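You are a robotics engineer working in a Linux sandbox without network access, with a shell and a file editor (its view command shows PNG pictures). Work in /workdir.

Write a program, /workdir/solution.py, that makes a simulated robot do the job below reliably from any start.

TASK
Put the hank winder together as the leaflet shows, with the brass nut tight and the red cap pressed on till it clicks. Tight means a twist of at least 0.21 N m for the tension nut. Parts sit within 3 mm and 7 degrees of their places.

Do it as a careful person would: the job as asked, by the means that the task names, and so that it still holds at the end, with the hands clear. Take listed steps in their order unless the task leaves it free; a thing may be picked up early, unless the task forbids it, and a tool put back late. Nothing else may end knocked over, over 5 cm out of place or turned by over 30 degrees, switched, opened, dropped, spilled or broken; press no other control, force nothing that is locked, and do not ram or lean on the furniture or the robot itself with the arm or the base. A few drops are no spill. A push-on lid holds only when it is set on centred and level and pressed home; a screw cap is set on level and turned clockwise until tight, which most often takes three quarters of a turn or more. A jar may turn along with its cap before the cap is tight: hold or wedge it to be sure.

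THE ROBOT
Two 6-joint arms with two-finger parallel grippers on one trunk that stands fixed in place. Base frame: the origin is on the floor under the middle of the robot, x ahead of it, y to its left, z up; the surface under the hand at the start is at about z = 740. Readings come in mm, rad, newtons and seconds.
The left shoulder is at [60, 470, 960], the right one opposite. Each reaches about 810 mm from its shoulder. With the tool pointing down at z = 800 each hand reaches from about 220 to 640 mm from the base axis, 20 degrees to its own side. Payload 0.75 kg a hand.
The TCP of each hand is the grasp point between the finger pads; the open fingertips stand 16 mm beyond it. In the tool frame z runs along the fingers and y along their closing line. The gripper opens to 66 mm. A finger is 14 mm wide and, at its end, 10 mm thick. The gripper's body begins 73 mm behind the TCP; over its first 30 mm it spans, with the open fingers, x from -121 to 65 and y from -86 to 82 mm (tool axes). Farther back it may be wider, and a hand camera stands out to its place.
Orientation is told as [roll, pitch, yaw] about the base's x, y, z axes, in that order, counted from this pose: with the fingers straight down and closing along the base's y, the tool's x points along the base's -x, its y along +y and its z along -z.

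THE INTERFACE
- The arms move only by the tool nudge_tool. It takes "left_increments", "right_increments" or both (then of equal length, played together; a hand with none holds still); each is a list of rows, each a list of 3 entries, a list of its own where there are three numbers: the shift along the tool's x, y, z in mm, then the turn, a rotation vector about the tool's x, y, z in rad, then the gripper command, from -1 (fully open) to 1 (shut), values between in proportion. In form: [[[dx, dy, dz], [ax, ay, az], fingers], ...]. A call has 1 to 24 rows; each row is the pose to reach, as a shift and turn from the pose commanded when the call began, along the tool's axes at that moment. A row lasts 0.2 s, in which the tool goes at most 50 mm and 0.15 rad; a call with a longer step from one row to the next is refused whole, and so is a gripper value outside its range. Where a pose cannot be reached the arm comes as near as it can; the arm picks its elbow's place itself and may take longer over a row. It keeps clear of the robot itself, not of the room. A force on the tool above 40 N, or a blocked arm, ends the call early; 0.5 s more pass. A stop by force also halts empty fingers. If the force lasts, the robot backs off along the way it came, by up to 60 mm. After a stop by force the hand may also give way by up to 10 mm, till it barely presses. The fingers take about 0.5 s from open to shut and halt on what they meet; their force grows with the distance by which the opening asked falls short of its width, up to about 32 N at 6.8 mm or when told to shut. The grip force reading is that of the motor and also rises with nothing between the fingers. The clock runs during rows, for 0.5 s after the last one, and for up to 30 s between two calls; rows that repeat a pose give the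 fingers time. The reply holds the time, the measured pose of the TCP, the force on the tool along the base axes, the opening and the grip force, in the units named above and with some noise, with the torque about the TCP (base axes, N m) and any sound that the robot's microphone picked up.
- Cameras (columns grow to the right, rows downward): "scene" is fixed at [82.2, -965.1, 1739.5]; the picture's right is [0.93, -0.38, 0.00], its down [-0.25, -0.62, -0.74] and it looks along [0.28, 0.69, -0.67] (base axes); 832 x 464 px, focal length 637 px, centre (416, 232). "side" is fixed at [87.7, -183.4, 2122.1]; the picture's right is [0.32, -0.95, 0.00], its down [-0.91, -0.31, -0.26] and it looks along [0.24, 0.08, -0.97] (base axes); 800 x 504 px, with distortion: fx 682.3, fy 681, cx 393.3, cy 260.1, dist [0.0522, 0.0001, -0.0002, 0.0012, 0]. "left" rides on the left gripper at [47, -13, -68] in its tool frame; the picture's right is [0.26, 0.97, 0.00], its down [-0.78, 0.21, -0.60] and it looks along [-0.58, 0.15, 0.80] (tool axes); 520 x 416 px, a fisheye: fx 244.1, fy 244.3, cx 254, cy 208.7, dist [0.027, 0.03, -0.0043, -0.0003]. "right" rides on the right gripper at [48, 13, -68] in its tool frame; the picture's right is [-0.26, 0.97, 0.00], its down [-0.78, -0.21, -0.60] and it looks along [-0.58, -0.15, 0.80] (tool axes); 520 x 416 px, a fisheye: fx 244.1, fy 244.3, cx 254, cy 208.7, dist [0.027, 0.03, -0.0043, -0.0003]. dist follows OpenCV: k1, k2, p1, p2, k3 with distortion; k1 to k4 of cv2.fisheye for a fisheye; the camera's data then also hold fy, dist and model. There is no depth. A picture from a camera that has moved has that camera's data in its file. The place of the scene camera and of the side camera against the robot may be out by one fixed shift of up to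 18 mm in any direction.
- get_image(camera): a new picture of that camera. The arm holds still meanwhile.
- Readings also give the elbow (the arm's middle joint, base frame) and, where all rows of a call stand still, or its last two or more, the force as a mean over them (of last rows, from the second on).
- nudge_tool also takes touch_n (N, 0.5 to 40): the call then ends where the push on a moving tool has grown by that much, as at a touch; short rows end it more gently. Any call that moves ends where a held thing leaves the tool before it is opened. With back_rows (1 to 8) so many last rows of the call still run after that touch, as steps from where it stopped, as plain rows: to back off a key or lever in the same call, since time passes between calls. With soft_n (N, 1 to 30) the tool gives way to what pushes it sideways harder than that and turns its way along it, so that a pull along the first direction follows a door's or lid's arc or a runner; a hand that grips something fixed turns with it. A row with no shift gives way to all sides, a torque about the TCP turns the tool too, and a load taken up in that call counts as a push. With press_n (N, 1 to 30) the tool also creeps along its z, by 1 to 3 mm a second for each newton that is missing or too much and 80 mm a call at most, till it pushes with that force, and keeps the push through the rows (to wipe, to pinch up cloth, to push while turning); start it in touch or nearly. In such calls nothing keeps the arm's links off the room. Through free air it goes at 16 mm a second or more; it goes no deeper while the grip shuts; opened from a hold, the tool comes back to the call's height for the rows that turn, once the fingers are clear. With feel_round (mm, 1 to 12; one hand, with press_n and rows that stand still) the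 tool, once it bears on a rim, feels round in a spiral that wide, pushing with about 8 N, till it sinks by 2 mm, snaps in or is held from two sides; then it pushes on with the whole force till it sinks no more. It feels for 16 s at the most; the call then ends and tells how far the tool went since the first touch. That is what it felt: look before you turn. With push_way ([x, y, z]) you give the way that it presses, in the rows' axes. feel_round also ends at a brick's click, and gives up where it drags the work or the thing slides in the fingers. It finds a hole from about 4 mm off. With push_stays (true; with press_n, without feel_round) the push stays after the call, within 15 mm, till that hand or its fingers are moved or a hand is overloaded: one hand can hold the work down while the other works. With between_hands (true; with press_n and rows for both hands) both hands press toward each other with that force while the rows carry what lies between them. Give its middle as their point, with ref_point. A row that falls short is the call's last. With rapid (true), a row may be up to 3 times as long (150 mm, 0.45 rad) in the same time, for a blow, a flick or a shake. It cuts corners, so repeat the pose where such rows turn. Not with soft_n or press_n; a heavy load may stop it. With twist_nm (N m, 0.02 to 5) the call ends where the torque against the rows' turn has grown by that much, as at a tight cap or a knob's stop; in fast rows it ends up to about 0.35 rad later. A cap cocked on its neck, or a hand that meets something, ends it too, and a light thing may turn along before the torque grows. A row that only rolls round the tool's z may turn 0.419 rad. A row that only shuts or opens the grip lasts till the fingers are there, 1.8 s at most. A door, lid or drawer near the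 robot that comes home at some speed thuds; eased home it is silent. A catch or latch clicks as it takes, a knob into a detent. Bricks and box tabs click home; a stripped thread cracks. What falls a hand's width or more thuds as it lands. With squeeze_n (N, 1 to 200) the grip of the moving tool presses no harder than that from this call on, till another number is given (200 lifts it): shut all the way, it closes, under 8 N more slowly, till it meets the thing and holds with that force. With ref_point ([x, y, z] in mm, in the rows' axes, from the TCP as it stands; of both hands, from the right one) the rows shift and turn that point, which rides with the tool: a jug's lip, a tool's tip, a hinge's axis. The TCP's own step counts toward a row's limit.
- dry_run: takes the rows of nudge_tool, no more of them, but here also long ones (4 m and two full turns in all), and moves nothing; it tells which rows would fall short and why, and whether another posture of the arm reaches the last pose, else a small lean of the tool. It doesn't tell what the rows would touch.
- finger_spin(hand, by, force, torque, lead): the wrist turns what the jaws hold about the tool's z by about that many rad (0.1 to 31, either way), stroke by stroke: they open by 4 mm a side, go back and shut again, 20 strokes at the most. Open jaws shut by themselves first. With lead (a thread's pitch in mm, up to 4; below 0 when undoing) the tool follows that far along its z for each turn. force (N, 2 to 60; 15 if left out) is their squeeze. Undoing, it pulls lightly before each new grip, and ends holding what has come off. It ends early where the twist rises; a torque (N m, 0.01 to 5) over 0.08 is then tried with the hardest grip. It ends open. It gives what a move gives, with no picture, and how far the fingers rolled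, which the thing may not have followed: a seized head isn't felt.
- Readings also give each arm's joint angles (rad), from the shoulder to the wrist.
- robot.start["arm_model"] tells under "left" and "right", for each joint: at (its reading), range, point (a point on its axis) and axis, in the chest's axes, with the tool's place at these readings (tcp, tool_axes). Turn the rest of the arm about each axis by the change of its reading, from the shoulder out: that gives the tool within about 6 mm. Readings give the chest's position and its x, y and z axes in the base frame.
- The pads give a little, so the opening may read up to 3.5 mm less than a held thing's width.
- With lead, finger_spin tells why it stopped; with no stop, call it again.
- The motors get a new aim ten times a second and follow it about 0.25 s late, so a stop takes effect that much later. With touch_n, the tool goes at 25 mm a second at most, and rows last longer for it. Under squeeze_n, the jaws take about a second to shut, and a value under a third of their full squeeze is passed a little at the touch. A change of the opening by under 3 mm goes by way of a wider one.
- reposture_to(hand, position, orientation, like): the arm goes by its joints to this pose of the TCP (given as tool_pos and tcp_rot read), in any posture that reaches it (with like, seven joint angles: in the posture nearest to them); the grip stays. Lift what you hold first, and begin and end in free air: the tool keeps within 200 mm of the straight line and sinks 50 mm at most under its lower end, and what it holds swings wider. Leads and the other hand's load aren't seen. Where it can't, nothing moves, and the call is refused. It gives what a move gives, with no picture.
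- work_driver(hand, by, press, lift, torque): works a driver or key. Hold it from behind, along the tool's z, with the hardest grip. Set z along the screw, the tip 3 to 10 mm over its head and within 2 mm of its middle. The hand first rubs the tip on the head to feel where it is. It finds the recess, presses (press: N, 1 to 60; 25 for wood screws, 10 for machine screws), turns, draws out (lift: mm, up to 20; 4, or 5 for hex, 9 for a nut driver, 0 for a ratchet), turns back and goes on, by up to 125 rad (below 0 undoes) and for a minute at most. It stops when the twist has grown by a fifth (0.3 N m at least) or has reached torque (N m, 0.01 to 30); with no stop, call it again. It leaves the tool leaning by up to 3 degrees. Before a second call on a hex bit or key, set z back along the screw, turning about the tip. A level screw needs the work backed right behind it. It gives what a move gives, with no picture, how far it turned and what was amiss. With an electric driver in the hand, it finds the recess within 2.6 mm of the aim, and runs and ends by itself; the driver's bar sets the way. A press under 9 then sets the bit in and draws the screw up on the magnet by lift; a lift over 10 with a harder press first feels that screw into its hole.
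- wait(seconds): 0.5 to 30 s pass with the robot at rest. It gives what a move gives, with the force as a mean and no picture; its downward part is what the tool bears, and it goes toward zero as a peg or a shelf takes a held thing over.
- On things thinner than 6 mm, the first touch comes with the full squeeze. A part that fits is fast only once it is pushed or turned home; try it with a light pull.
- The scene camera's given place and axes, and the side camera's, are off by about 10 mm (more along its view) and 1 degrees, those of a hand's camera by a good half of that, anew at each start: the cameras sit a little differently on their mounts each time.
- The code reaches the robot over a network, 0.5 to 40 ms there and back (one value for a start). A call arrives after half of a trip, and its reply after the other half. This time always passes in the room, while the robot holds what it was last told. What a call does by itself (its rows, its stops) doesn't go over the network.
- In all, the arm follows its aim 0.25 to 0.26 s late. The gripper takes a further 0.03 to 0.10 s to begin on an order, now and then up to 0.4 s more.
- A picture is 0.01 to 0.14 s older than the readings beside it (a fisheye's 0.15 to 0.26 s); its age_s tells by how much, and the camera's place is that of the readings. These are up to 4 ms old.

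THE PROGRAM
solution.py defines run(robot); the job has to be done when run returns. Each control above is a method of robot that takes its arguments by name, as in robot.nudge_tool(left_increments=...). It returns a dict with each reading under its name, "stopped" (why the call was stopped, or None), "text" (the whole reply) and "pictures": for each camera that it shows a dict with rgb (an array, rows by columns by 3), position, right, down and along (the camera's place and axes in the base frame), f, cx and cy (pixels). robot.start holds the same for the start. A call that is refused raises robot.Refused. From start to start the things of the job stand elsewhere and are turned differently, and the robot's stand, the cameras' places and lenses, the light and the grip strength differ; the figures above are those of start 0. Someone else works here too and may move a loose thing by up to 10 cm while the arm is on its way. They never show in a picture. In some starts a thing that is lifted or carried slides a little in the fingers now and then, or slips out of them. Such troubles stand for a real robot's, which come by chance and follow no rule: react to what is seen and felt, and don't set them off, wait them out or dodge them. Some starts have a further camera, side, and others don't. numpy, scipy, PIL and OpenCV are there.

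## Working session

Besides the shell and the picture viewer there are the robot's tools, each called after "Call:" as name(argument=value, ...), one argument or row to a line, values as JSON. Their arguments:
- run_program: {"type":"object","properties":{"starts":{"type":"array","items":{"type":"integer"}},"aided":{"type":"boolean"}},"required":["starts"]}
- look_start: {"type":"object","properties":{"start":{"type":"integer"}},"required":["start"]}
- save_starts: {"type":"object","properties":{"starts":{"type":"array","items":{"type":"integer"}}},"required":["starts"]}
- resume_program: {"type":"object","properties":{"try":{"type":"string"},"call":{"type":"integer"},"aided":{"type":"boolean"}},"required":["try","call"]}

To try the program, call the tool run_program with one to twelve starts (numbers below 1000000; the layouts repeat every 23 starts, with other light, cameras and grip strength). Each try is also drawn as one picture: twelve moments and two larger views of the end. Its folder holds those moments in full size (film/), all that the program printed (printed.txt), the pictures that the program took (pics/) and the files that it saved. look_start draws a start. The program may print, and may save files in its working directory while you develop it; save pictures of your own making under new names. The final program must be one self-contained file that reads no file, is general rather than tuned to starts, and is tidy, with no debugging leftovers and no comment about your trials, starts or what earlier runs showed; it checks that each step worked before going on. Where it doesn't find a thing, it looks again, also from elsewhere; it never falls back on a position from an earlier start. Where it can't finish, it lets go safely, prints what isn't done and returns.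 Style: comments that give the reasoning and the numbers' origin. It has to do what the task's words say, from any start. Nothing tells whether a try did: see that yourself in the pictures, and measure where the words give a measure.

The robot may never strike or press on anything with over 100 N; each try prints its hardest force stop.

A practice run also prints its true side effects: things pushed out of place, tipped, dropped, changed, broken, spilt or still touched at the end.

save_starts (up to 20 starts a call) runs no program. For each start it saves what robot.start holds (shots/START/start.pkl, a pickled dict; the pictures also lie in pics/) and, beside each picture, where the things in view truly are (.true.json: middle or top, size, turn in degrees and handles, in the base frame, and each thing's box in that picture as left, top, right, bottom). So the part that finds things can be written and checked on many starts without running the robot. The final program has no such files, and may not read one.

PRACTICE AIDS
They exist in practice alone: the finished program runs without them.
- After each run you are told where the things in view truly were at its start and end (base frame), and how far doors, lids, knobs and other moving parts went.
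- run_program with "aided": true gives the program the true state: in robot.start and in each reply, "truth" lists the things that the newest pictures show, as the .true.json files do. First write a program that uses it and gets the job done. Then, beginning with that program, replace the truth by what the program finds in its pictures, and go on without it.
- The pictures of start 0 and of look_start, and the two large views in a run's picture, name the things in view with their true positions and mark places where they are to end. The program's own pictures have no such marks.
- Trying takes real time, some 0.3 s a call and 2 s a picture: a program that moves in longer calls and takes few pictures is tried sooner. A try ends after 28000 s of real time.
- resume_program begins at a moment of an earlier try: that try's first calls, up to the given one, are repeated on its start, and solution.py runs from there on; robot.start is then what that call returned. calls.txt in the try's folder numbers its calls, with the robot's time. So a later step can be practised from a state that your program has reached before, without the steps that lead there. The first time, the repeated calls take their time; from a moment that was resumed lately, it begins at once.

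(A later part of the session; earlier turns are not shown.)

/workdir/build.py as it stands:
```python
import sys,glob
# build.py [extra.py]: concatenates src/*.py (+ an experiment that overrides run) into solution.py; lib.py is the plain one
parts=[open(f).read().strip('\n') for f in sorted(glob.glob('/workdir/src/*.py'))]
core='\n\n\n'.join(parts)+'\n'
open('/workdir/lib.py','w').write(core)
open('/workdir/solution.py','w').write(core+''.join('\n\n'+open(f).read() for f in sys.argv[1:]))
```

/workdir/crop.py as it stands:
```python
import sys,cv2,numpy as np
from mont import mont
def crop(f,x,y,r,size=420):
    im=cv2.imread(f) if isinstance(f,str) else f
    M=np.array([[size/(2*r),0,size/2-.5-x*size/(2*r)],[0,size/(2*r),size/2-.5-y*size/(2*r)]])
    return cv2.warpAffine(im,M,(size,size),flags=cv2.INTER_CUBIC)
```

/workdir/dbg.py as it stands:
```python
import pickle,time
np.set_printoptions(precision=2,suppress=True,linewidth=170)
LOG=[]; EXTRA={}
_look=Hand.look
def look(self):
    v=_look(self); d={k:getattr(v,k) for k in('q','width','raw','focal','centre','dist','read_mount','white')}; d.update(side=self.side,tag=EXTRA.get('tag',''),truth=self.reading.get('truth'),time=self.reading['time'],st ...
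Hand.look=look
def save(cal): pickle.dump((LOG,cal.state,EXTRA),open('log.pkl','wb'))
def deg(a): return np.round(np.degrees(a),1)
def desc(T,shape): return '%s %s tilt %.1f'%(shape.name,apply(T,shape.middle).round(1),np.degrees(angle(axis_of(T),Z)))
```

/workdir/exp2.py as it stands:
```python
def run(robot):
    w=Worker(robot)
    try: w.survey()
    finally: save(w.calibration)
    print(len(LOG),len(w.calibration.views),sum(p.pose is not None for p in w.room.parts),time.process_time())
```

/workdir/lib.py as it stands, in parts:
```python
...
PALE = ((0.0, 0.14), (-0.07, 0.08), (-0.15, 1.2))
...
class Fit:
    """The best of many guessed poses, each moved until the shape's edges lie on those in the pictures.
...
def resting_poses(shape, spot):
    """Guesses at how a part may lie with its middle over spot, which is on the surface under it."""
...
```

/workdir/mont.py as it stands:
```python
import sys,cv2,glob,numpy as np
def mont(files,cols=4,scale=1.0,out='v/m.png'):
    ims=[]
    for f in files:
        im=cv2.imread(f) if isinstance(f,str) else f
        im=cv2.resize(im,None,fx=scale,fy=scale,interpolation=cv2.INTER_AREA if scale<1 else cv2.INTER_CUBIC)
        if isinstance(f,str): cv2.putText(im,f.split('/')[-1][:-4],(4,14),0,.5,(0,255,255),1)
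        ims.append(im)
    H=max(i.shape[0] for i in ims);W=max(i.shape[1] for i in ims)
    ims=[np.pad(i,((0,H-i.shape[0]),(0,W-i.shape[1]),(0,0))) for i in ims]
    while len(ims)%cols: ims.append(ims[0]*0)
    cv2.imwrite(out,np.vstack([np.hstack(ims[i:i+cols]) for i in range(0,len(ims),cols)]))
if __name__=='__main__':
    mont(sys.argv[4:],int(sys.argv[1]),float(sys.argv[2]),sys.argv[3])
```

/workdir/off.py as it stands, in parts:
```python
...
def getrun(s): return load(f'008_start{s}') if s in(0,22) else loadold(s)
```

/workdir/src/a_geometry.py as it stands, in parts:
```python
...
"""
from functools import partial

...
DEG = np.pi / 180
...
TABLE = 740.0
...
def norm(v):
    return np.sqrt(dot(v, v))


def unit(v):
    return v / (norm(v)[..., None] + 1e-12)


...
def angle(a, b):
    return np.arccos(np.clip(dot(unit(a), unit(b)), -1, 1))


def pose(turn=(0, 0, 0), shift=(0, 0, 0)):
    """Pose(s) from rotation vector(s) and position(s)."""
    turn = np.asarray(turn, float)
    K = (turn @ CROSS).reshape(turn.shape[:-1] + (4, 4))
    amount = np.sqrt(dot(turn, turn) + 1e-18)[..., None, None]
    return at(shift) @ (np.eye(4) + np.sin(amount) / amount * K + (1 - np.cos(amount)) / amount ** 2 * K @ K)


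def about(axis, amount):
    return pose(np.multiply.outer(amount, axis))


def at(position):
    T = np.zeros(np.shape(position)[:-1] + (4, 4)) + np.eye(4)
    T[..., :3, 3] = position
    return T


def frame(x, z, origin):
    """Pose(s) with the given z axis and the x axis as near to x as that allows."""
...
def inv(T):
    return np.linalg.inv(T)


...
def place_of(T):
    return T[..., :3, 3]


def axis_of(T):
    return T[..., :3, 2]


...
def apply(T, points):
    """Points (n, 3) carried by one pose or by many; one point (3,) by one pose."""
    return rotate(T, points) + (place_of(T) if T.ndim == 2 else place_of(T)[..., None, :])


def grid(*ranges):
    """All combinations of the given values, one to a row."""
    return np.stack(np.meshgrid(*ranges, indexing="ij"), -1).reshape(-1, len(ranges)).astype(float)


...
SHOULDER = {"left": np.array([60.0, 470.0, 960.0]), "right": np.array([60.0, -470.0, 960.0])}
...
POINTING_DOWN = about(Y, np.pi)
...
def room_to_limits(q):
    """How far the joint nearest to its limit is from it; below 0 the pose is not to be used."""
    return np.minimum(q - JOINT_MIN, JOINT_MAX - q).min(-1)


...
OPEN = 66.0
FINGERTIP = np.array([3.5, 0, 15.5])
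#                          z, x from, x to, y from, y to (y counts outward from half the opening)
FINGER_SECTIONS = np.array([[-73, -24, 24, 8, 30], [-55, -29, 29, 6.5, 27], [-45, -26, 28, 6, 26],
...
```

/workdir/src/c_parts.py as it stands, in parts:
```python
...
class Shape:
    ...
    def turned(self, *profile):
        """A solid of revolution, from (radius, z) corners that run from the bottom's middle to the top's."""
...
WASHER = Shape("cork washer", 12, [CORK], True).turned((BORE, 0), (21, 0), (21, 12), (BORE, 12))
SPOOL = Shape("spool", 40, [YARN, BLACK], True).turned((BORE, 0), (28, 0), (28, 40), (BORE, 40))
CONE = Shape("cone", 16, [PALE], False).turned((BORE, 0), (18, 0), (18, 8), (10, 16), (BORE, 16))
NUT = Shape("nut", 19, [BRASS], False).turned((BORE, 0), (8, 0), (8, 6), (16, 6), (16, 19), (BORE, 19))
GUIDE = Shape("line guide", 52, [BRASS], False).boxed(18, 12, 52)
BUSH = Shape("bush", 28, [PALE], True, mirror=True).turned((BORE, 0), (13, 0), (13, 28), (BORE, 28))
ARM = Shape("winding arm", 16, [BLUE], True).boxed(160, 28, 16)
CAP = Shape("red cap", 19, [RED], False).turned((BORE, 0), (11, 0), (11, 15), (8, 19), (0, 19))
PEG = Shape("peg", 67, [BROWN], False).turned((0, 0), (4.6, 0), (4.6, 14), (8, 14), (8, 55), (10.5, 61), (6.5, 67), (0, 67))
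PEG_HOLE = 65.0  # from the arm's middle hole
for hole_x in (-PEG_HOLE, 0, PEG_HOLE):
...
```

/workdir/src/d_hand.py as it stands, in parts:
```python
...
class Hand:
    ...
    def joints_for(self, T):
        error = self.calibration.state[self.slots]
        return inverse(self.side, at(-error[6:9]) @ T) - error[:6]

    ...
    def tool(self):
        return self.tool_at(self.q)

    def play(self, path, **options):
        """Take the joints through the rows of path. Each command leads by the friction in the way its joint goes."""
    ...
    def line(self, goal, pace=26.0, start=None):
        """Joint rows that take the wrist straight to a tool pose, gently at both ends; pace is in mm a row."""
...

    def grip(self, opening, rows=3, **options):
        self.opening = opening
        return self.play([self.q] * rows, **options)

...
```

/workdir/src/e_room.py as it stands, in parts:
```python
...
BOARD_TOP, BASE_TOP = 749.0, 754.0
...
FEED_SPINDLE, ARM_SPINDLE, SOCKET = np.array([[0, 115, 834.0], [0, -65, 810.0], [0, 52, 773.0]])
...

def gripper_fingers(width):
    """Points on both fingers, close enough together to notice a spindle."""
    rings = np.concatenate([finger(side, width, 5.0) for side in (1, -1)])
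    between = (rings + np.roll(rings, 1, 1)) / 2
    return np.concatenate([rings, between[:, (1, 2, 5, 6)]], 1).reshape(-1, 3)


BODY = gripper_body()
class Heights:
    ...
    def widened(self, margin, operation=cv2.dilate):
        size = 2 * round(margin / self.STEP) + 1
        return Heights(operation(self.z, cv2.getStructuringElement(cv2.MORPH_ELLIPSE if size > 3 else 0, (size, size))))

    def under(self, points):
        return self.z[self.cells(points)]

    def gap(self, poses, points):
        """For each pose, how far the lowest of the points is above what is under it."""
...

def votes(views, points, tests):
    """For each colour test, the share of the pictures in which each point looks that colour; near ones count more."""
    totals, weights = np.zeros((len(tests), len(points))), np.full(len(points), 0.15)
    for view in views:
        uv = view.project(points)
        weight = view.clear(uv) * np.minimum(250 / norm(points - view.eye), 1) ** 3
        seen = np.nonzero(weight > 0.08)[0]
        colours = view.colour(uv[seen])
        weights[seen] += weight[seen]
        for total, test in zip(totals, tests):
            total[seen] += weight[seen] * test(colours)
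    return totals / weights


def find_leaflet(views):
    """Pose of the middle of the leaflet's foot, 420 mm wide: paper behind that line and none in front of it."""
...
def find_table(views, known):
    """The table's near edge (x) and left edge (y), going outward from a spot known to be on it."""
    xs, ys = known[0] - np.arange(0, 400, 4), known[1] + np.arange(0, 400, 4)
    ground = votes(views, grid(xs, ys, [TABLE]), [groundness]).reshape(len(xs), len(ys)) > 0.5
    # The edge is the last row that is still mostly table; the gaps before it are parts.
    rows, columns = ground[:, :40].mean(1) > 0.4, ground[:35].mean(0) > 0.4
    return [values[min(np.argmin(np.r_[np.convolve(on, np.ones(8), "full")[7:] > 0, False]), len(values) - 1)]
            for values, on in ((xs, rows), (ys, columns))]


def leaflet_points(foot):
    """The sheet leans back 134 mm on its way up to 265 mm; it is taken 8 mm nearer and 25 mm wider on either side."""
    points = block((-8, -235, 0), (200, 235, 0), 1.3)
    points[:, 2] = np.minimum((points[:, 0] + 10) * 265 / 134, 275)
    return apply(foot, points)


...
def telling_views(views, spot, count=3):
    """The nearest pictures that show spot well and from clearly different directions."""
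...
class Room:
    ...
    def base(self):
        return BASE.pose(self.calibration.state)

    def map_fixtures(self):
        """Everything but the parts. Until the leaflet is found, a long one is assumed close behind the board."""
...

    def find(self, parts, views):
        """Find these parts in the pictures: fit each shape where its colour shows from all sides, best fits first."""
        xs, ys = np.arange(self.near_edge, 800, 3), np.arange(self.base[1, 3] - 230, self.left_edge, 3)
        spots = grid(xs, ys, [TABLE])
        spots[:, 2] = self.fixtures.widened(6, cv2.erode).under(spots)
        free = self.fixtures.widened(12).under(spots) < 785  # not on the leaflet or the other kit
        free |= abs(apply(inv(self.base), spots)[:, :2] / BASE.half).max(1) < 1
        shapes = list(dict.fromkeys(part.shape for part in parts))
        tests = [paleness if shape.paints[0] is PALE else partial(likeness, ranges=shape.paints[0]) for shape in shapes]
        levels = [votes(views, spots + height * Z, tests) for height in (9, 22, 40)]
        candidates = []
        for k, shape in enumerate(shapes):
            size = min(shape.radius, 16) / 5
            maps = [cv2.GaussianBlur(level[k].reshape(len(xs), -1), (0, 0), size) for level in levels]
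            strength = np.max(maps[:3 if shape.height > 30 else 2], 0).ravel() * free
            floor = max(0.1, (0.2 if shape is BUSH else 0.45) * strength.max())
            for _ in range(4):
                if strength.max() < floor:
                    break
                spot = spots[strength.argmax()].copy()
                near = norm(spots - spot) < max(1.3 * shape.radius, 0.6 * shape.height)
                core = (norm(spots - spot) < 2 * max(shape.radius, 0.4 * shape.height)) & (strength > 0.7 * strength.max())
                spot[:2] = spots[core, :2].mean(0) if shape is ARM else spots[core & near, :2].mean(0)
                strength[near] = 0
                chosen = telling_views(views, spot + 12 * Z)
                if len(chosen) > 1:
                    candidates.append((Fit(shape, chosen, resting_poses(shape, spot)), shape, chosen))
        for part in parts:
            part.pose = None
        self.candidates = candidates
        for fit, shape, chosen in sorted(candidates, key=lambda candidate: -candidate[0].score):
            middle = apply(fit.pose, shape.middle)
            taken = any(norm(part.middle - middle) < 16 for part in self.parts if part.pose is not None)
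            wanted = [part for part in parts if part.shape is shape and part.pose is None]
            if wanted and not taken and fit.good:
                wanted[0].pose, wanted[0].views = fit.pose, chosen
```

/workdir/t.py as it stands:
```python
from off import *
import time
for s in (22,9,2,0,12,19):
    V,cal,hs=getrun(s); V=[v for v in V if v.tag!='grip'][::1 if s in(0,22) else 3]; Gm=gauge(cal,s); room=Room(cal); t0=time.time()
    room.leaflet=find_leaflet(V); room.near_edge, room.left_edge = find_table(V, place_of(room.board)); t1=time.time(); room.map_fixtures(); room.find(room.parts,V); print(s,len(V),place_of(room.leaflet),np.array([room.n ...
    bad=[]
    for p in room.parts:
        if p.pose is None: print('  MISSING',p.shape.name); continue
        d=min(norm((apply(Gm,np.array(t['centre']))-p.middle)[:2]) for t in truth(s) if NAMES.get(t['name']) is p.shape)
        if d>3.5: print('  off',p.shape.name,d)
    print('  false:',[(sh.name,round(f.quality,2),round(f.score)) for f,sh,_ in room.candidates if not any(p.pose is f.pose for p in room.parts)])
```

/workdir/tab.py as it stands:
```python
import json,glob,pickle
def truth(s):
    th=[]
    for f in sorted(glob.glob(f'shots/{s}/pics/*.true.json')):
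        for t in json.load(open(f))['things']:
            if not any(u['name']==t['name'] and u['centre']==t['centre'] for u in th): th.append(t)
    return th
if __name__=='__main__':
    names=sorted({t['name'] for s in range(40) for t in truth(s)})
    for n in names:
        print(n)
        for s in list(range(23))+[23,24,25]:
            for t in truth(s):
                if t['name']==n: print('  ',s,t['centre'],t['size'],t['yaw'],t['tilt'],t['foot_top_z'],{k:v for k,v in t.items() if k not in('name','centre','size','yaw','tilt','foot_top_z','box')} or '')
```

```bash
cd /workdir && python3 - <<'EOF'
s=open('/workdir/src/e_room.py').read()
i=s.index('    # The edge is the last row'); j=s.index('def leaflet_points')
s=s[:i]+'''    rows, columns = ground[:, :45].mean(1), ground[:35].mean(0)
    return xs[np.cumsum(rows - 0.35).argmax()], ys[np.cumsum(columns - 0.35).argmax()]


'''+s[j:]
i=s.index('    def find(self')
s=s[:i]+'''    def find(self, parts, views):
        """Find these parts in the pictures: fit each shape where its colour shows from all sides, best fits first."""
        xs, ys = np.arange(self.near_edge, 780, 3), np.arange(self.base[1, 3] - 230, self.left_edge, 3)
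        spots = grid(xs, ys, [TABLE])
        spots[:, 2] = self.fixtures.widened(6, cv2.erode).under(spots)

        def blurred(values, size):
            return cv2.GaussianBlur(values.reshape(len(xs), -1), (0, 0), size / 3).ravel()

        # A part has table or a plate round it, unlike the pictures on the leaflet.
        free = (spots[:, 2] < 780) & (blurred(votes(views, spots, [groundness])[0], 30) > 0.25)
        shapes = list(dict.fromkeys(part.shape for part in parts))
        tests = [paleness if shape.paints[0] is PALE else partial(likeness, ranges=shape.paints[0]) for shape in shapes]
        levels = np.array([votes(views, spots + height * Z, tests) for height in (9, 22, 40)])
        self.candidates = candidates = []
        for k, shape in enumerate(shapes):
            strength = free * np.max([blurred(level, 0.5 * min(shape.radius, 16))
                                      for level in levels[:3 if shape.height > 30 else 2, k]], 0)
            extent = max(shape.radius, shape.height / 2)
            lookalikes = sum(part.shape.paints[0] is shape.paints[0] for part in self.parts)
            for tried in range(lookalikes + 2):
                if strength.max() < (0.1 if tried < lookalikes else 0.3):
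                    break
                spot = spots[strength.argmax()].copy()
                core = (norm(spots - spot) < 1.7 * extent) & (strength > 0.7 * strength.max())
                spot[:2] = spots[core, :2].mean(0)
                strength[norm(spots[:, :2] - spot[:2]) < 1.1 * extent + 8] = 0
                chosen = telling_views(views, spot + 12 * Z)
                if len(chosen) > 1:
                    candidates.append((Fit(shape, chosen, resting_poses(shape, spot)), shape, chosen))
        for part in parts:
            part.pose = None
        for fit, shape, chosen in sorted(candidates, key=lambda candidate: -candidate[0].score):
            middle = apply(fit.pose, shape.middle)
            taken = any(norm(part.middle - middle) < 16 for part in self.parts if part.pose is not None)
            wanted = [part for part in parts if part.shape is shape and part.pose is None]
            if wanted and not taken and fit.good:
                wanted[0].pose, wanted[0].views = fit.pose, chosen
'''
open('/workdir/src/e_room.py','w').write(s)
EOF
python3 build.py dbg.py exp2.py; python3 t.py | sed 's/np.float64//g'
```

```text
22 19 [ 729.87 -275.58  740.  ] [286.29 256.43] [474.29  40.43   0.  ] 0.5 14.5 26
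  off bush 647.473294065847
  false: [('cork washer', (0.1), -24), ('cork washer', (0.15), -21), ('spool', (0.13), -66), ('spool', (0.15), -13), ('cone', (0.25), 19), ('cone', (0.21), 10), ('cone', (0.2), 13), ('nut', (0.31), 17), ('nut', (0.19), -17), ('line guide', (0.27), 1), ('bush', (0.26), 8), ('bush', (0.05), 14), ('bush', (0.03), 9), ('red cap', (0.47), 28), ('peg', (0.19), -1), ('peg', (0.24), -5)]
9 24 [725.9  -95.62 740.  ] [280.48 361.89] [468.48 189.89   0.  ] 0.6 12.9 22
  off cone 316.5495890486218
  off bush 388.14529075813147
  MISSING red cap
  MISSING peg
  false: [('cork washer', (0.12), -19), ('cork washer', (0.08), -24), ('spool', (0.09), -56), ('cone', (0.26), 23), ('cone', (0.26), 22), ('cone', (0.22), 17), ('nut', (0.33), 23), ('nut', (0.19), -14), ('line guide', (0.44), 19), ('bush', (0.44), 21), ('bush', (0.29), 15), ('bush', (0.27), 15), ('red cap', (0.28), 3), ('peg', (0.25), 7)]
2 24 [729.59 -25.38 740.  ] [283.44 303.53] [491.44  99.53   0.  ] 0.6 14.4 24
  MISSING cone
  off bush 412.99372990253033
  false: [('cork washer', (0.19), -1), ('cork washer', (0.18), -15), ('cone', (0.2), 13), ('cone', (0.16), 2), ('cone', (0.16), 10), ('cone', (0.26), 20), ('nut', (0.32), 23), ('nut', (0.3), 8), ('line guide', (0.22), -1), ('line guide', (0.16), -15), ('bush', (0.04), 10), ('bush', (0.06), 1), ('bush', (0.29), 15), ('peg', (0.24), 4), ('peg', (0.17), -14)]
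0 19 [ 751.22 -233.    740.  ] [282.86 204.99] [470.86  -7.01   0.  ] 0.6 13.6 25
  MISSING cone
  off bush 453.7298858266636
  false: [('cork washer', (0.1), -28), ('cork washer', (0.12), -26), ('spool', (0.22), -14), ('spool', (0.18), -7), ('cone', (0.22), 13), ('cone', (0.19), 11), ('cone', (0.24), 19), ('cone', (0.22), 16), ('nut', (0.34), 24), ('nut', (0.17), -18), ('nut', (0.14), -18), ('line guide', (0.32), 8), ('bush', (0.05), 12), ('bush', (0.06), 8), ('bush', (0.3), 19), ('peg', (0.2), -1)]
12 24 [ 721.77 -189.59  740.  ] [285.42 310.61] [493.42  94.61   0.  ] 0.6 14.9 25
  MISSING cone
  off line guide 3.6406524010164025
  off bush 226.62092740998003
  false: [('cork washer', (0.22), -3), ('cork washer', (0.09), -22), ('spool', (0.14), -40), ('spool', (0.33), 42), ('cone', (0.26), 20), ('cone', (0.24), 18), ('cone', (0.27), 26), ('cone', (0.25), 10), ('nut', (0.31), 24), ('nut', (0.13), -29), ('line guide', (0.28), 7), ('bush', (0.04), 19), ('bush', (0.36), 19), ('bush', (0.34), 15), ('peg', (0.24), 8), ('peg', (0.15), -18)]
19 24 [685.1  -17.04 740.  ] [237.54 353.14] [405.54 157.14   0.  ] 0.6 12.9 23
  MISSING cone
  off bush 395.1203732397206
  MISSING peg
  false: [('cork washer', (0.12), -16), ('cork washer', (0.13), -12), ('spool', (0.64), 75), ('spool', (0.13), -39), ('cone', (0.27), 17), ('cone', (0.18), 8), ('cone', (0.21), 16), ('cone', (0.22), 22), ('nut', (0.32), 16), ('line guide', (0.21), -2), ('line guide', (0.09), -27), ('bush', (0.34), 14), ('bush', (0.39), 17), ('bush', (0.03), 10), ('peg', (0.24), 8)]
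```

```bash
cd /workdir && cat > t2.py <<'EOF'
from off import *
ims=[]
for s in (22,9,19,2):
    V,cal,hs=getrun(s); V=[v for v in V if v.tag!='grip'][::1 if s in(0,22) else 3]
    xs,ys=np.arange(200,850,2.5),np.arange(-520,480,2.5)
    a=np.array([votes(V,grid(xs,ys,[z]),[t])[0] for z,t in((740,groundness),(752,paleness),(770,paleness))]).reshape(3,len(xs),len(ys))
    ims.append(np.ascontiguousarray((a.transpose(1,2,0)[::-1,::-1]*255).astype(np.uint8)))
mont(ims,4,1)
EOF
python3 t2.py
```

```text
(no output)
```

View /workdir/v/m.png

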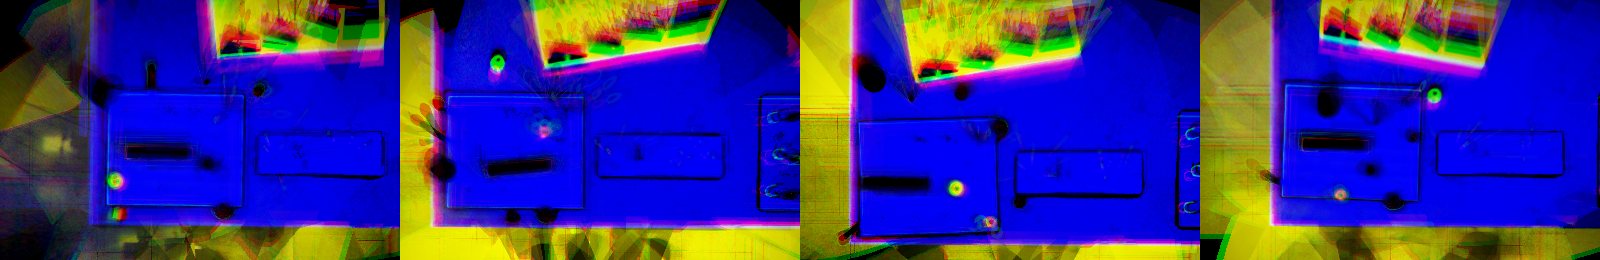

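```bash
cd /workdir && python3 - <<'EOF'
s=open('/workdir/src/e_room.py').read()
s=s.replace('''def votes(views, points, tests):
    """For each colour test, the share of the pictures in which each point looks that colour; near ones count more."""''','''def votes(views, points, tests, on_table=None):
    """For each colour test, the share of the pictures in which each point looks that colour; near ones count more.

    Floor and leaflet are pale as well, so paleness counts only where the line of sight ends on_table.
    """''')
s=s.replace('''        for total, test in zip(totals, tests):
            total[seen] += weight[seen] * test(colours)''','''        behind = view.eye + (points[seen] - view.eye) * ((TABLE - view.eye[2]) / (points[seen, 2:] - view.eye[2]))
        for total, test in zip(totals, tests):
            total[seen] += weight[seen] * test(colours) * (on_table(behind) if test is paleness else 1)''')
s=s.replace('''[groundness]).reshape(len(xs), len(ys)) > 0.5
    rows, columns = ground[:, :45].mean(1), ground[:35].mean(0)
    return xs[np.cumsum(rows - 0.35).argmax()], ys[np.cumsum(columns - 0.35).argmax()]''','''[groundness]).reshape(len(xs), len(ys))
    rows, columns = (np.percentile(ground, 88, axis) for axis in (1, 0))
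    return xs[np.cumsum(rows - 0.5).argmax()], ys[np.cumsum(columns - 0.5).argmax()]''')
s=s.replace('''np.arange(self.near_edge, 780, 3), np.arange(self.base[1, 3] - 230, self.left_edge, 3)''','''np.arange(self.near_edge - 10, 780, 3), np.arange(self.base[1, 3] - 230, self.left_edge + 10, 3)''')
s=s.replace('''        # A part has table or a plate round it, unlike the pictures on the leaflet.
        free = (spots[:, 2] < 780) & (blurred(votes(views, spots, [groundness])[0], 30) > 0.25)
''','')
s=s.replace("votes(views, spots + height * Z, tests)","votes(views, spots + height * Z, tests, self.on_table)")
s=s.replace("strength = free * np.max(","strength = (spots[:, 2] < 760) * np.max(")
s=s.replace('''    def find(self''','''    def on_table(self, points):
        """Which points lie over the open table, at least 6 mm inside its edges and in front of the leaflet."""
        from_leaflet = apply(inv(self.leaflet), points)
        return ((points[:, 0] > self.near_edge + 6) & (points[:, 1] < self.left_edge - 6)
                & ((from_leaflet[:, 0] < -6) | (abs(from_leaflet[:, 1]) > 225 + np.maximum(from_leaflet[:, 0], 0))))

    def find(self''')
open('/workdir/src/e_room.py','w').write(s)
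EOF
python3 build.py dbg.py exp2.py; python3 t.py | sed 's/np.float64//g'
```

```text
22 19 [ 729.87 -275.58  740.  ] [286.29 256.43] [474.29  40.43   0.  ] 0.5 12.0 22
  false: [('cork washer', (0.14), -22), ('cork washer', (0.1), -26), ('spool', (0.13), -63), ('spool', (0.19), -15), ('cone', (0.22), 9), ('nut', (0.31), 17), ('line guide', (0.27), 5), ('bush', (0.77), 15), ('bush', (0.11), 4), ('bush', (0.06), 6), ('red cap', (0.3), 10), ('peg', (0.21), 0)]
9 24 [725.9  -95.62 740.  ] [280.48 397.89] [468.48 189.89   0.  ] 0.5 15.5 25
  false: [('cork washer', (0.12), -18), ('cork washer', (0.08), -26), ('spool', (0.05), -57), ('spool', (0.29), 37), ('cone', (0.34), 17), ('cone', (0.19), 9), ('cone', (0.23), 11), ('nut', (0.31), 22), ('line guide', (0.39), 16), ('bush', (0.29), 16), ('bush', (0.26), 9), ('bush', (0.09), 18), ('red cap', (0.61), 54), ('peg', (0.25), 8), ('peg', (0.2), -11)]
2 24 [729.59 -25.38 740.  ] [283.44 303.53] [491.44  99.53   0.  ] 0.7 14.6 24
  false: [('cork washer', (0.19), -3), ('cork washer', (0.19), -14), ('cone', (0.26), 11), ('nut', (0.33), 18), ('nut', (0.17), -18), ('nut', (0.32), 10), ('line guide', (0.21), -2), ('line guide', (0.18), -13), ('bush', (0.24), 17), ('bush', (0.21), 6), ('bush', (0.14), 13), ('red cap', (0.42), 25), ('peg', (0.25), 5), ('peg', (0.1), -33)]
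0 19 [ 751.22 -233.    740.  ] [282.86 204.99] [470.86  -7.01   0.  ] 0.5 12.7 22
  false: [('cork washer', (0.11), -27), ('cork washer', (0.16), -19), ('spool', (0.21), -16), ('spool', (0.17), -21), ('cone', (0.21), 8), ('nut', (0.34), 24), ('nut', (0.15), -20), ('line guide', (0.31), 8), ('bush', (0.39), 23), ('winding arm', (0.24), -20), ('winding arm', (0.19), -67), ('peg', (0.19), -2)]
12 24 [ 721.77 -189.59  740.  ] [285.42 310.61] [493.42  94.61   0.  ] 0.7 14.2 24
  false: [('cork washer', (0.22), -2), ('cork washer', (0.08), -22), ('spool', (0.16), -40), ('spool', (0.58), 123), ('cone', (0.29), 10), ('cone', (0.24), 13), ('nut', (0.28), 14), ('nut', (0.13), -39), ('line guide', (0.27), 6), ('bush', (0.35), 14), ('bush', (0.07), 11), ('bush', (0.18), 8), ('peg', (0.22), 6), ('peg', (0.18), -20)]
19 24 [685.1  -17.04 740.  ] [237.54 353.14] [405.54 157.14   0.  ] 0.6 12.2 20
  MISSING peg
  false: [('cork washer', (0.13), -14), ('cork washer', (0.14), -13), ('spool', (0.64), 76), ('spool', (0.12), -43), ('cone', (0.27), 6), ('nut', (0.31), 17), ('line guide', (0.25), 1), ('line guide', (0.09), -26), ('bush', (0.4), 21), ('bush', (0.2), 0), ('peg', (0.25), 10)]
```

```bash
cd /workdir && cat > src/f_plan.py <<'EOF'
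# ------------------------------------------------------------------------------------------------ planning a move

BITE = FINGERTIP - 4 * Z  # the point between the fingertips that is put on a part's axis
# Where to take hold, as (height on the part, its width there, azimuth of the closing line, cost), best first.
HOLDS = {
    WASHER: [(6.5, 42, 0, 0), (8.5, 42, 0, 0.4), (10.5, 42, 0, 1.2)],
    SPOOL: [(20, 56, 0, 0), (28, 56, 0, 0.2), (34, 56, 0, 0.8)],
    CONE: [(5.8, 36, 0, 0), (7.5, 36, 0, 0.6)],
    NUT: [(11, 32, 0, 0), (13, 32, 0, 0.2), (16, 32, 0, 1)],
    GUIDE: [(30, 12, 0, 0), (30, 18, 90, 0.1), (38, 12, 0, 0.2), (38, 18, 90, 0.3)],
    BUSH: [(13, 26, 0, 0), (18, 26, 0, 0.2), (23, 26, 0, 0.8)],
    ARM: [(7, 28, 0, 0), (10, 28, 0, 0.3), (13, 28, 0, 1)],
    CAP: [(7.5, 22, 0, 0), (10, 22, 0, 0.3), (13, 22, 0, 1)],
    PEG: [(38, 16, 0, 0), (30, 16, 0, 0.2), (46, 16, 0, 0.4)],
}


def spins(shape):
    """The turns about its axis that leave a part as it was."""
    return about(Z, np.arange(0, 360, 15 if shape.round else 180) * DEG)


def flipped(shape, T):
    return T @ at(shape.height * Z) @ about(Y, np.pi)


def spread(shape, width):
    """The opening with which the fingers pass a part of that width, 7 mm clear of it on either side."""
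    return min(OPEN, (2 * shape.radius if shape.round else width) + 14)


def way_out(T):
    """The direction nearest to upward that keeps the fingers in their planes."""
    closing = T[..., :3, 1]
    return unit(Z - closing * closing[..., 2:])


class Grasp:
    """A way to hold a part. lean: between the tool's axis and the part's, about the closing line."""

    def __init__(self, shape, hold, lean):
        height, self.width, azimuth, cost = hold
        self.tool = at(height * Z) @ about(Z, azimuth * DEG) @ about(Y, lean) @ POINTING_DOWN @ at(-BITE)
        self.lean, self.opening = lean, spread(shape, self.width)
        # Below 0 the camera sees the part from the side, which shows its tilt best.
        self.cost = cost + (1.6 if lean < 0 else 2.4) * min(abs(lean), np.pi - abs(lean)) ** 2


class Space:
    """Tells how good tool poses are, among all things but the part to be moved."""

    def __init__(self, room, part):
        others = room.heights(without=part)
        self.tight, self.wide = others.widened(2), others.widened(8)
        self.body = room.heights().widened(6)

    def costs(self, hand, tools, opening, rises=(0, 60), picking=False):
        """Infinite for poses out of reach, at any of the rises above them, or where the gripper would touch."""
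        costs = np.full(len(tools), np.inf)
        index = np.nonzero(axis_of(tools)[:, 2] < -np.cos(62 * DEG))[0]
        for rise in rises:
            index = index[room_to_limits(hand.joints_for(at(rise * Z) @ tools[index])) > 0]
        fingers = gripper_fingers(opening)
        for back in (0, 15) if picking else (0,):
            index = index[self.tight.gap(at(back * way_out(tools[index])) @ tools[index], fingers) > 1.0]
        index = index[(self.body if picking else self.wide).gap(tools[index], BODY) > 3]
        q = hand.joints_for(tools[index])
        costs[index] = (0.8 * (self.wide.gap(tools[index], fingers) < 0) + 0.5 * (self.wide.gap(tools[index], BODY) < 15)
                        + 1.5 * abs(tools[index, 2, 1]) + 0.4 * (1 + axis_of(tools[index])[:, 2])
                        + 2 * np.maximum(0.7 - q[:, 2], 0) + 2 * np.maximum(0.55 - q[:, 4], 0)  # nearly singular
                        + 0.15 * q[:, 3] ** 2 + 0.03 * q[:, 5] ** 2)
        return costs

    def best(self, hand, tools, opening, near=False, **options):
        """Cost and index of the best pose; near: one that takes little moving is preferred."""
        costs = self.costs(hand, tools, opening, **options)
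        if near:
            costs += 0.8 * np.minimum(norm(hand.joints_for(tools) - hand.q), 0.6)
        return costs.min(), costs.argmin()


class Seat:
    """Where a part is to end (pose), and how far above that it first meets the spindle or the hole (depth)."""

    def __init__(self, pose, depth=0.0, final=True):
        self.pose, self.depth, self.final = pose, depth, final


class Move:
    """A part picked with a hand at a tool pose and taken to a seat."""

    def __init__(self, cost, hand, grasp, tool, seat=None):
        self.cost, self.hand, self.grasp, self.tool, self.seat = cost, hand, grasp, tool, seat


class Planner:
    LEANS = np.arange(-180, 180, 7.5) * DEG
    RELAY = 2.0  # the cost of setting a part down on the way

    def __init__(self, room, hands, part, seat):
        self.room, self.hands, self.shape, self.seat = room, hands, part.shape, seat
        self.space = Space(room, part)
        self.grasps = [Grasp(self.shape, hold, lean) for hold in HOLDS[self.shape] for lean in self.LEANS]
        self.fitting = {}

    def fitting_cost(self, hand, grasp):
        """Of putting the part in its seat with this grasp. The nut must be held straight, to be turned."""
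        if (hand, grasp) not in self.fitting:
            cost = np.inf
            if abs(grasp.lean) < (5 if self.shape is NUT else 55) * DEG:
                tools = self.seat.pose @ spins(self.shape) @ grasp.tool
                cost = self.space.best(hand, tools, grasp.opening, rises=(0, self.seat.depth + 25))[0]
            self.fitting[hand, grasp] = cost
        return self.fitting[hand, grasp]

    def picks(self, T, grasps, near=None):
        """For each hand and grasp, the best way to pick the part up from pose T."""
        shape = self.shape
        if shape.round:  # so that one of the spins has the closing line level
            T = frame(Z + 1e-3 * X, axis_of(T), place_of(T))
        poses = np.concatenate([side @ spins(shape) for side in ([T, flipped(shape, T)] if shape.reversible else [T])])
        moves = []
        for hand in self.hands:
            for grasp in grasps:
                tools = poses @ grasp.tool
                cost, index = self.space.best(hand, tools, grasp.opening, hand is near, picking=True)
                if np.isfinite(cost):
                    moves.append(Move(cost + grasp.cost + (0.5 if near not in (None, hand) else 0), hand, grasp, tools[index]))
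        return sorted(moves, key=lambda move: move.cost)

    def direct(self, picks):
        best = Move(np.inf, None, None, None)
        for move in picks:
            if move.cost < best.cost and move.cost + self.fitting_cost(move.hand, move.grasp) < best.cost:
                best = Move(move.cost + self.fitting_cost(move.hand, move.grasp), move.hand, move.grasp, move.tool, self.seat)
        return best

    def free_spots(self, count=4):
        """Flat, roomy spots between the plates' outer edges, as well within both arms' reach as may be."""
        board, base = place_of(self.room.board), place_of(self.room.base)
        reach = min(self.shape.radius, 30) + 8
        spots = grid(board[0] + np.arange(-125, 100, 8), np.arange(base[1], board[1] + 130, 8), [0])
        heights = self.space.tight
        spots[:, 2] = heights.under(spots)
        flat = heights.widened(reach).under(spots) - heights.widened(0.6 * reach, cv2.erode).under(spots) < 1
        spots = spots[flat & (spots[:, 2] < BOARD_TOP + 1) & (spots[:, 0] > self.room.near_edge + 55)]
        right, left = (norm((spots - SHOULDER[side])[:, :2]) for side in ("right", "left"))
        costs = np.maximum(right - 560, 0) / 40 + np.maximum(left - 560, 0) / 80
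        for margin in (12, 25, 45):
            costs += np.minimum((heights.widened(reach + margin).under(spots) - spots[:, 2]) / 30, 0.5)
        chosen = []
        for spot in spots[np.argsort(costs)]:
            if len(chosen) < count and all(norm(spot - other) > 40 for other in chosen):
                chosen.append(spot)
        return chosen

    def set_down(self, spot, tilt, azimuth):
        """The part's poses, all round, just above spot with its axis tilted about the closing line."""
        T = about(Z, azimuth) @ about(Y, tilt) @ about(Z, -azimuth) @ at(-self.shape.middle)
        return at(spot - Z * apply(T, self.shape.solid)[:, 2].min()) @ about(Z, np.arange(0, 360, 15) * DEG) @ T

    def plan(self, T, near=None):
        """The first move of the best way from pose T to the seat, or None."""
        picks = self.picks(T, self.grasps, near)
        best = self.direct(picks)
        if best.cost < self.RELAY + (picks[0].cost if picks else 0):
            return best
        return self.relay(picks, best)

    def relay(self, picks, best):
        """Set the part down upright, or so nearly that it falls upright; failing that, on its side."""
        upright = [grasp for grasp in self.grasps if abs(grasp.lean) < 40 * DEG and grasp.cost < 0.7]
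        # A peg stands on its thin pin only if set down straight; the squat parts right themselves from 25 degrees.
        slack = (0,) if self.shape in (PEG, GUIDE, ARM) else (0, 8, 16, 24)
        tilts = [(sign * tilt, 0.06 * tilt) for tilt in slack for sign in ((1, -1) if tilt else (1,))]
        tilts += [(tilt, 5 + 0.03 * abs(abs(tilt) - 90)) for tilt in (90, -90, 105, -105)]
        for spot in self.free_spots():
            onward = 0.0 if self.shape is ARM else self.direct(self.picks(at(spot), upright)).cost
            for move in picks:
                for tilt, penalty in tilts:
                    cost = move.cost + self.RELAY + onward + penalty
                    if cost >= best.cost or abs(np.angle(np.exp(1j * (move.grasp.lean + tilt * DEG)))) > 60 * DEG:
                        continue
                    poses = self.set_down(spot, tilt * DEG, np.arctan2(move.grasp.tool[1, 1], move.grasp.tool[0, 1]) - np.pi / 2)
                    costs = self.space.costs(move.hand, poses @ move.grasp.tool, move.grasp.opening)
                    if self.shape is ARM:
                        costs += self.arm_costs(spot, poses, upright)
                    if cost + costs.min() < best.cost:
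                        best = Move(cost + costs.min(), move.hand, move.grasp, move.tool, Seat(poses[costs.argmin()], final=False))
        return best if best.hand else None

    def arm_costs(self, spot, poses, grasps):
        """The long arm needs room to lie, and can be reached only when it lies the right way round."""
        key = tuple(spot)
        if key not in self.fitting:
            fits = self.space.wide.gap(poses, self.shape.solid[::7]) > -1
            self.fitting[key] = np.array([self.direct(self.picks(T, grasps)).cost if ok else np.inf
                                          for T, ok in zip(poses, fits)])
        return self.fitting[key]
EOF
cat >> src/g_worker.py <<'EOF'
EOF
python3 - <<'EOF'
s=open('/workdir/src/d_hand.py').read()
s=s.replace('''    def grip(self''','''    def miss(self, goal, point):
        """How far a point that rides with the tool is from where it would be with the tool at goal."""
        return apply(self.tool, point) - apply(goal, point)

    def settle(self, goal, point=BITE, tolerance=0.8, tries=5):
        """Correct until point is within tolerance sideways and twice that in height."""
        for _ in range(tries):
            if norm(self.miss(goal, point) * (1, 1, 0.5)) < tolerance:
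                break
            self.play([self.joints_for(goal)] * 2)

    def grip(self''')
open('/workdir/src/d_hand.py','w').write(s)
s=open('/workdir/src/f_plan.py').read()
l="BITE = FINGERTIP - 4 * Z  # the point between the fingertips that is put on a part's axis\n"
open('/workdir/src/f_plan.py','w').write(s.replace(l,''))
s=open('/workdir/src/a_geometry.py').read()
s=s.replace("FINGERTIP = np.array([3.5, 0, 15.5])\n","BITE = np.array([3.5, 0, 11.5])  # between the fingers, 4 mm behind their tips; this point is put on a part's axis\n")
open('/workdir/src/a_geometry.py','w').write(s)
s=open('/workdir/src/e_room.py').read()
s=s.replace('''def gripper_fingers(width):''','''@lru_cache(maxsize=32)
def gripper_fingers(width):''')
open('/workdir/src/e_room.py','w').write(s)
s=open('/workdir/src/a_geometry.py').read().replace("import partial","import lru_cache, partial"); open('/workdir/src/a_geometry.py','w').write(s)
EOF
cat > src/h_task.py <<'EOF'
# ------------------------------------------------------------------------------------------------ the job

class Assembler(Worker):
    def seat_of(self, part):
        """Each part rests on the one before it."""
        shape, base = part.shape, self.room.base
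        for tip, stack in ((FEED_SPINDLE, (WASHER, SPOOL, CONE, NUT)), (ARM_SPINDLE, (BUSH, ARM, CAP)), (SOCKET, (GUIDE,))):
            if shape in stack:
                z = BASE_TOP + sum(below.height for below in stack[:stack.index(shape)])
                return Seat(base @ pose((shape is ARM) * 90 * DEG * Z, (tip[0], tip[1], z)), tip[2] - z)
        arm = self.part(ARM).pose
        holes = [arm @ at((x, 0, ARM.height - PIN_LENGTH)) for x in (PEG_HOLE, -PEG_HOLE)]
        taken = [other.pose for other in self.room.parts if other.shape is PEG and other.fitted]
        hole = next(hole for hole in holes if all(norm(place_of(hole) - place_of(T)) > 30 for T in taken))
        return Seat(hole, PIN_LENGTH)

    def part(self, shape):
        return next(part for part in self.room.parts if part.shape is shape)
EOF
sed -i 's/^PEG_HOLE = 65.0 /PIN_LENGTH = 14.0\nPEG_HOLE = 65.0 /' src/c_parts.py
python3 build.py dbg.py exp2.py; cat > t2.py <<'EOF'
from off import *
import time
for s in (22,9,2,0,12,19):
    V,cal,hs=getrun(s); V=[v for v in V if v.tag!='grip'][::1 if s in(0,22) else 3]; room=Room(cal)
    room.leaflet=find_leaflet(V); room.near_edge, room.left_edge = find_table(V, place_of(room.board)); room.map_fixtures(); room.find(room.parts,V)
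    A=Assembler.__new__(Assembler); A.room=room; out=[]
    for p in room.parts:
        if p.pose is None: continue
        t0=time.time(); seat=A.seat_of(p); o=p.shape.name[-5:]+':'
        for k in range(3):
            m=Planner(room,[hs['right'],hs['left']],p,seat).plan(p.pose)
            if m is None: o+='NONE'; break
            o+='%s%.0f(%.1f)'%(m.hand.side[0],np.degrees(m.grasp.lean),m.cost); p.pose=m.seat.pose
            if m.seat.final: break
            tl=np.degrees(angle(axis_of(p.pose),Z)); o+='>%d,%d/%.0f '%(*p.middle[:2],tl)
            if tl<30: p.pose=at(np.r_[p.middle[:2],apply(p.pose,p.shape.solid)[:,2].min()])@(about(Z,np.arctan2(p.pose[1,0],p.pose[0,0])))
        p.fitted=True; out.append(o+' %.0fs'%(time.time()-t0))
    print(s,' | '.join(out))
EOF
python3 t2.py
```

```text
22 asher:r7(0.7) 1s | spool:l0(2.5)>357,112/0 r-22(0.4) 4s | cone:l0(2.1)>349,16/0 r0(0.0) 2s | nut:r0(0.0) 1s | guide:r-15(0.5) 1s | bush:l-53(4.5)>357,32/0 r0(0.0) 4s | g arm:r-45(1.7) 1s | d cap:r0(0.1) 1s | peg:NONE 3s | peg:r-45(1.7) 1s
9 asher:l-30(1.1) 1s | spool:l-22(0.5) 1s | cone:l-30(1.2) 0s | nut:l38(4.5)>343,38/0 r0(0.0) 4s | guide:l-30(2.8)>351,-73/0 r0(0.1) 2s | bush:l0(2.0)>343,30/0 r0(0.0) 4s | g arm:l15(3.5)>351,-73/0 r0(0.1) 4s | d cap:l-45(4.1)>343,30/0 r0(0.0) 3s | peg:l-15(2.2)>343,30/0 r0(0.0) 4s | peg:l0(2.0)>343,30/0 r0(0.0) 4s
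2 asher:r7(0.6) 1s | spool:l-7(2.1)>438,-3/0 r-7(0.0) 4s | cone:r-22(1.0) 0s | nut:l0(2.0)>366,4/0 r0(0.0) 4s | guide:r-30(1.0) 1s | bush:r-22(0.5) 1s | g arm:l0(2.3)>422,20/0 r-7(0.2) 3s | d cap:r7(0.2) 1s | peg:r-38(1.1) 1s | peg:l0(2.0)>366,-3/0 r0(0.0) 4s
0 asher:r-30(1.3) 1s | spool:NONE 2s | cone:r0(0.1) 1s | nut:l-15(2.2)>345,-6/0 r0(0.0) 3s | guide:r-7(0.3) 1s | bush:l0(2.1)>345,-6/0 r0(0.0) 5s | g arm:NONE 1s | d cap:r-7(0.1) 1s | peg:NONE 3s | peg:l-45(1.6) 1s
12 asher:r0(0.5) 1s | spool:l-7(2.1)>432,8/0 r-7(0.0) 4s | cone:r7(0.3) 0s | nut:l0(2.1)>376,8/0 r0(0.0) 4s | guide:NONE 2s | bush:l-22(2.3)>376,-39/0 r0(0.0) 4s | g arm:r0(0.1) 1s | d cap:l0(2.1)>368,0/0 r0(0.0) 3s | peg:r-15(0.2) 1s | peg:l0(2.0)>368,0/0 r0(0.0) 4s
19 asher:r-15(0.9) 1s | spool:l-30(0.6) 1s | cone:r-15(0.8) 1s | nut:l-38(3.0)>296,-120/0 r0(0.0) 3s | guide:r-45(1.9) 1s | bush:r0(0.0) 2s | g arm:l0(2.2)>360,55/0 r-7(0.1) 4s | d cap:r-7(0.1) 1s | peg:l-7(2.1)>360,0/0 r0(0.0) 4s
```

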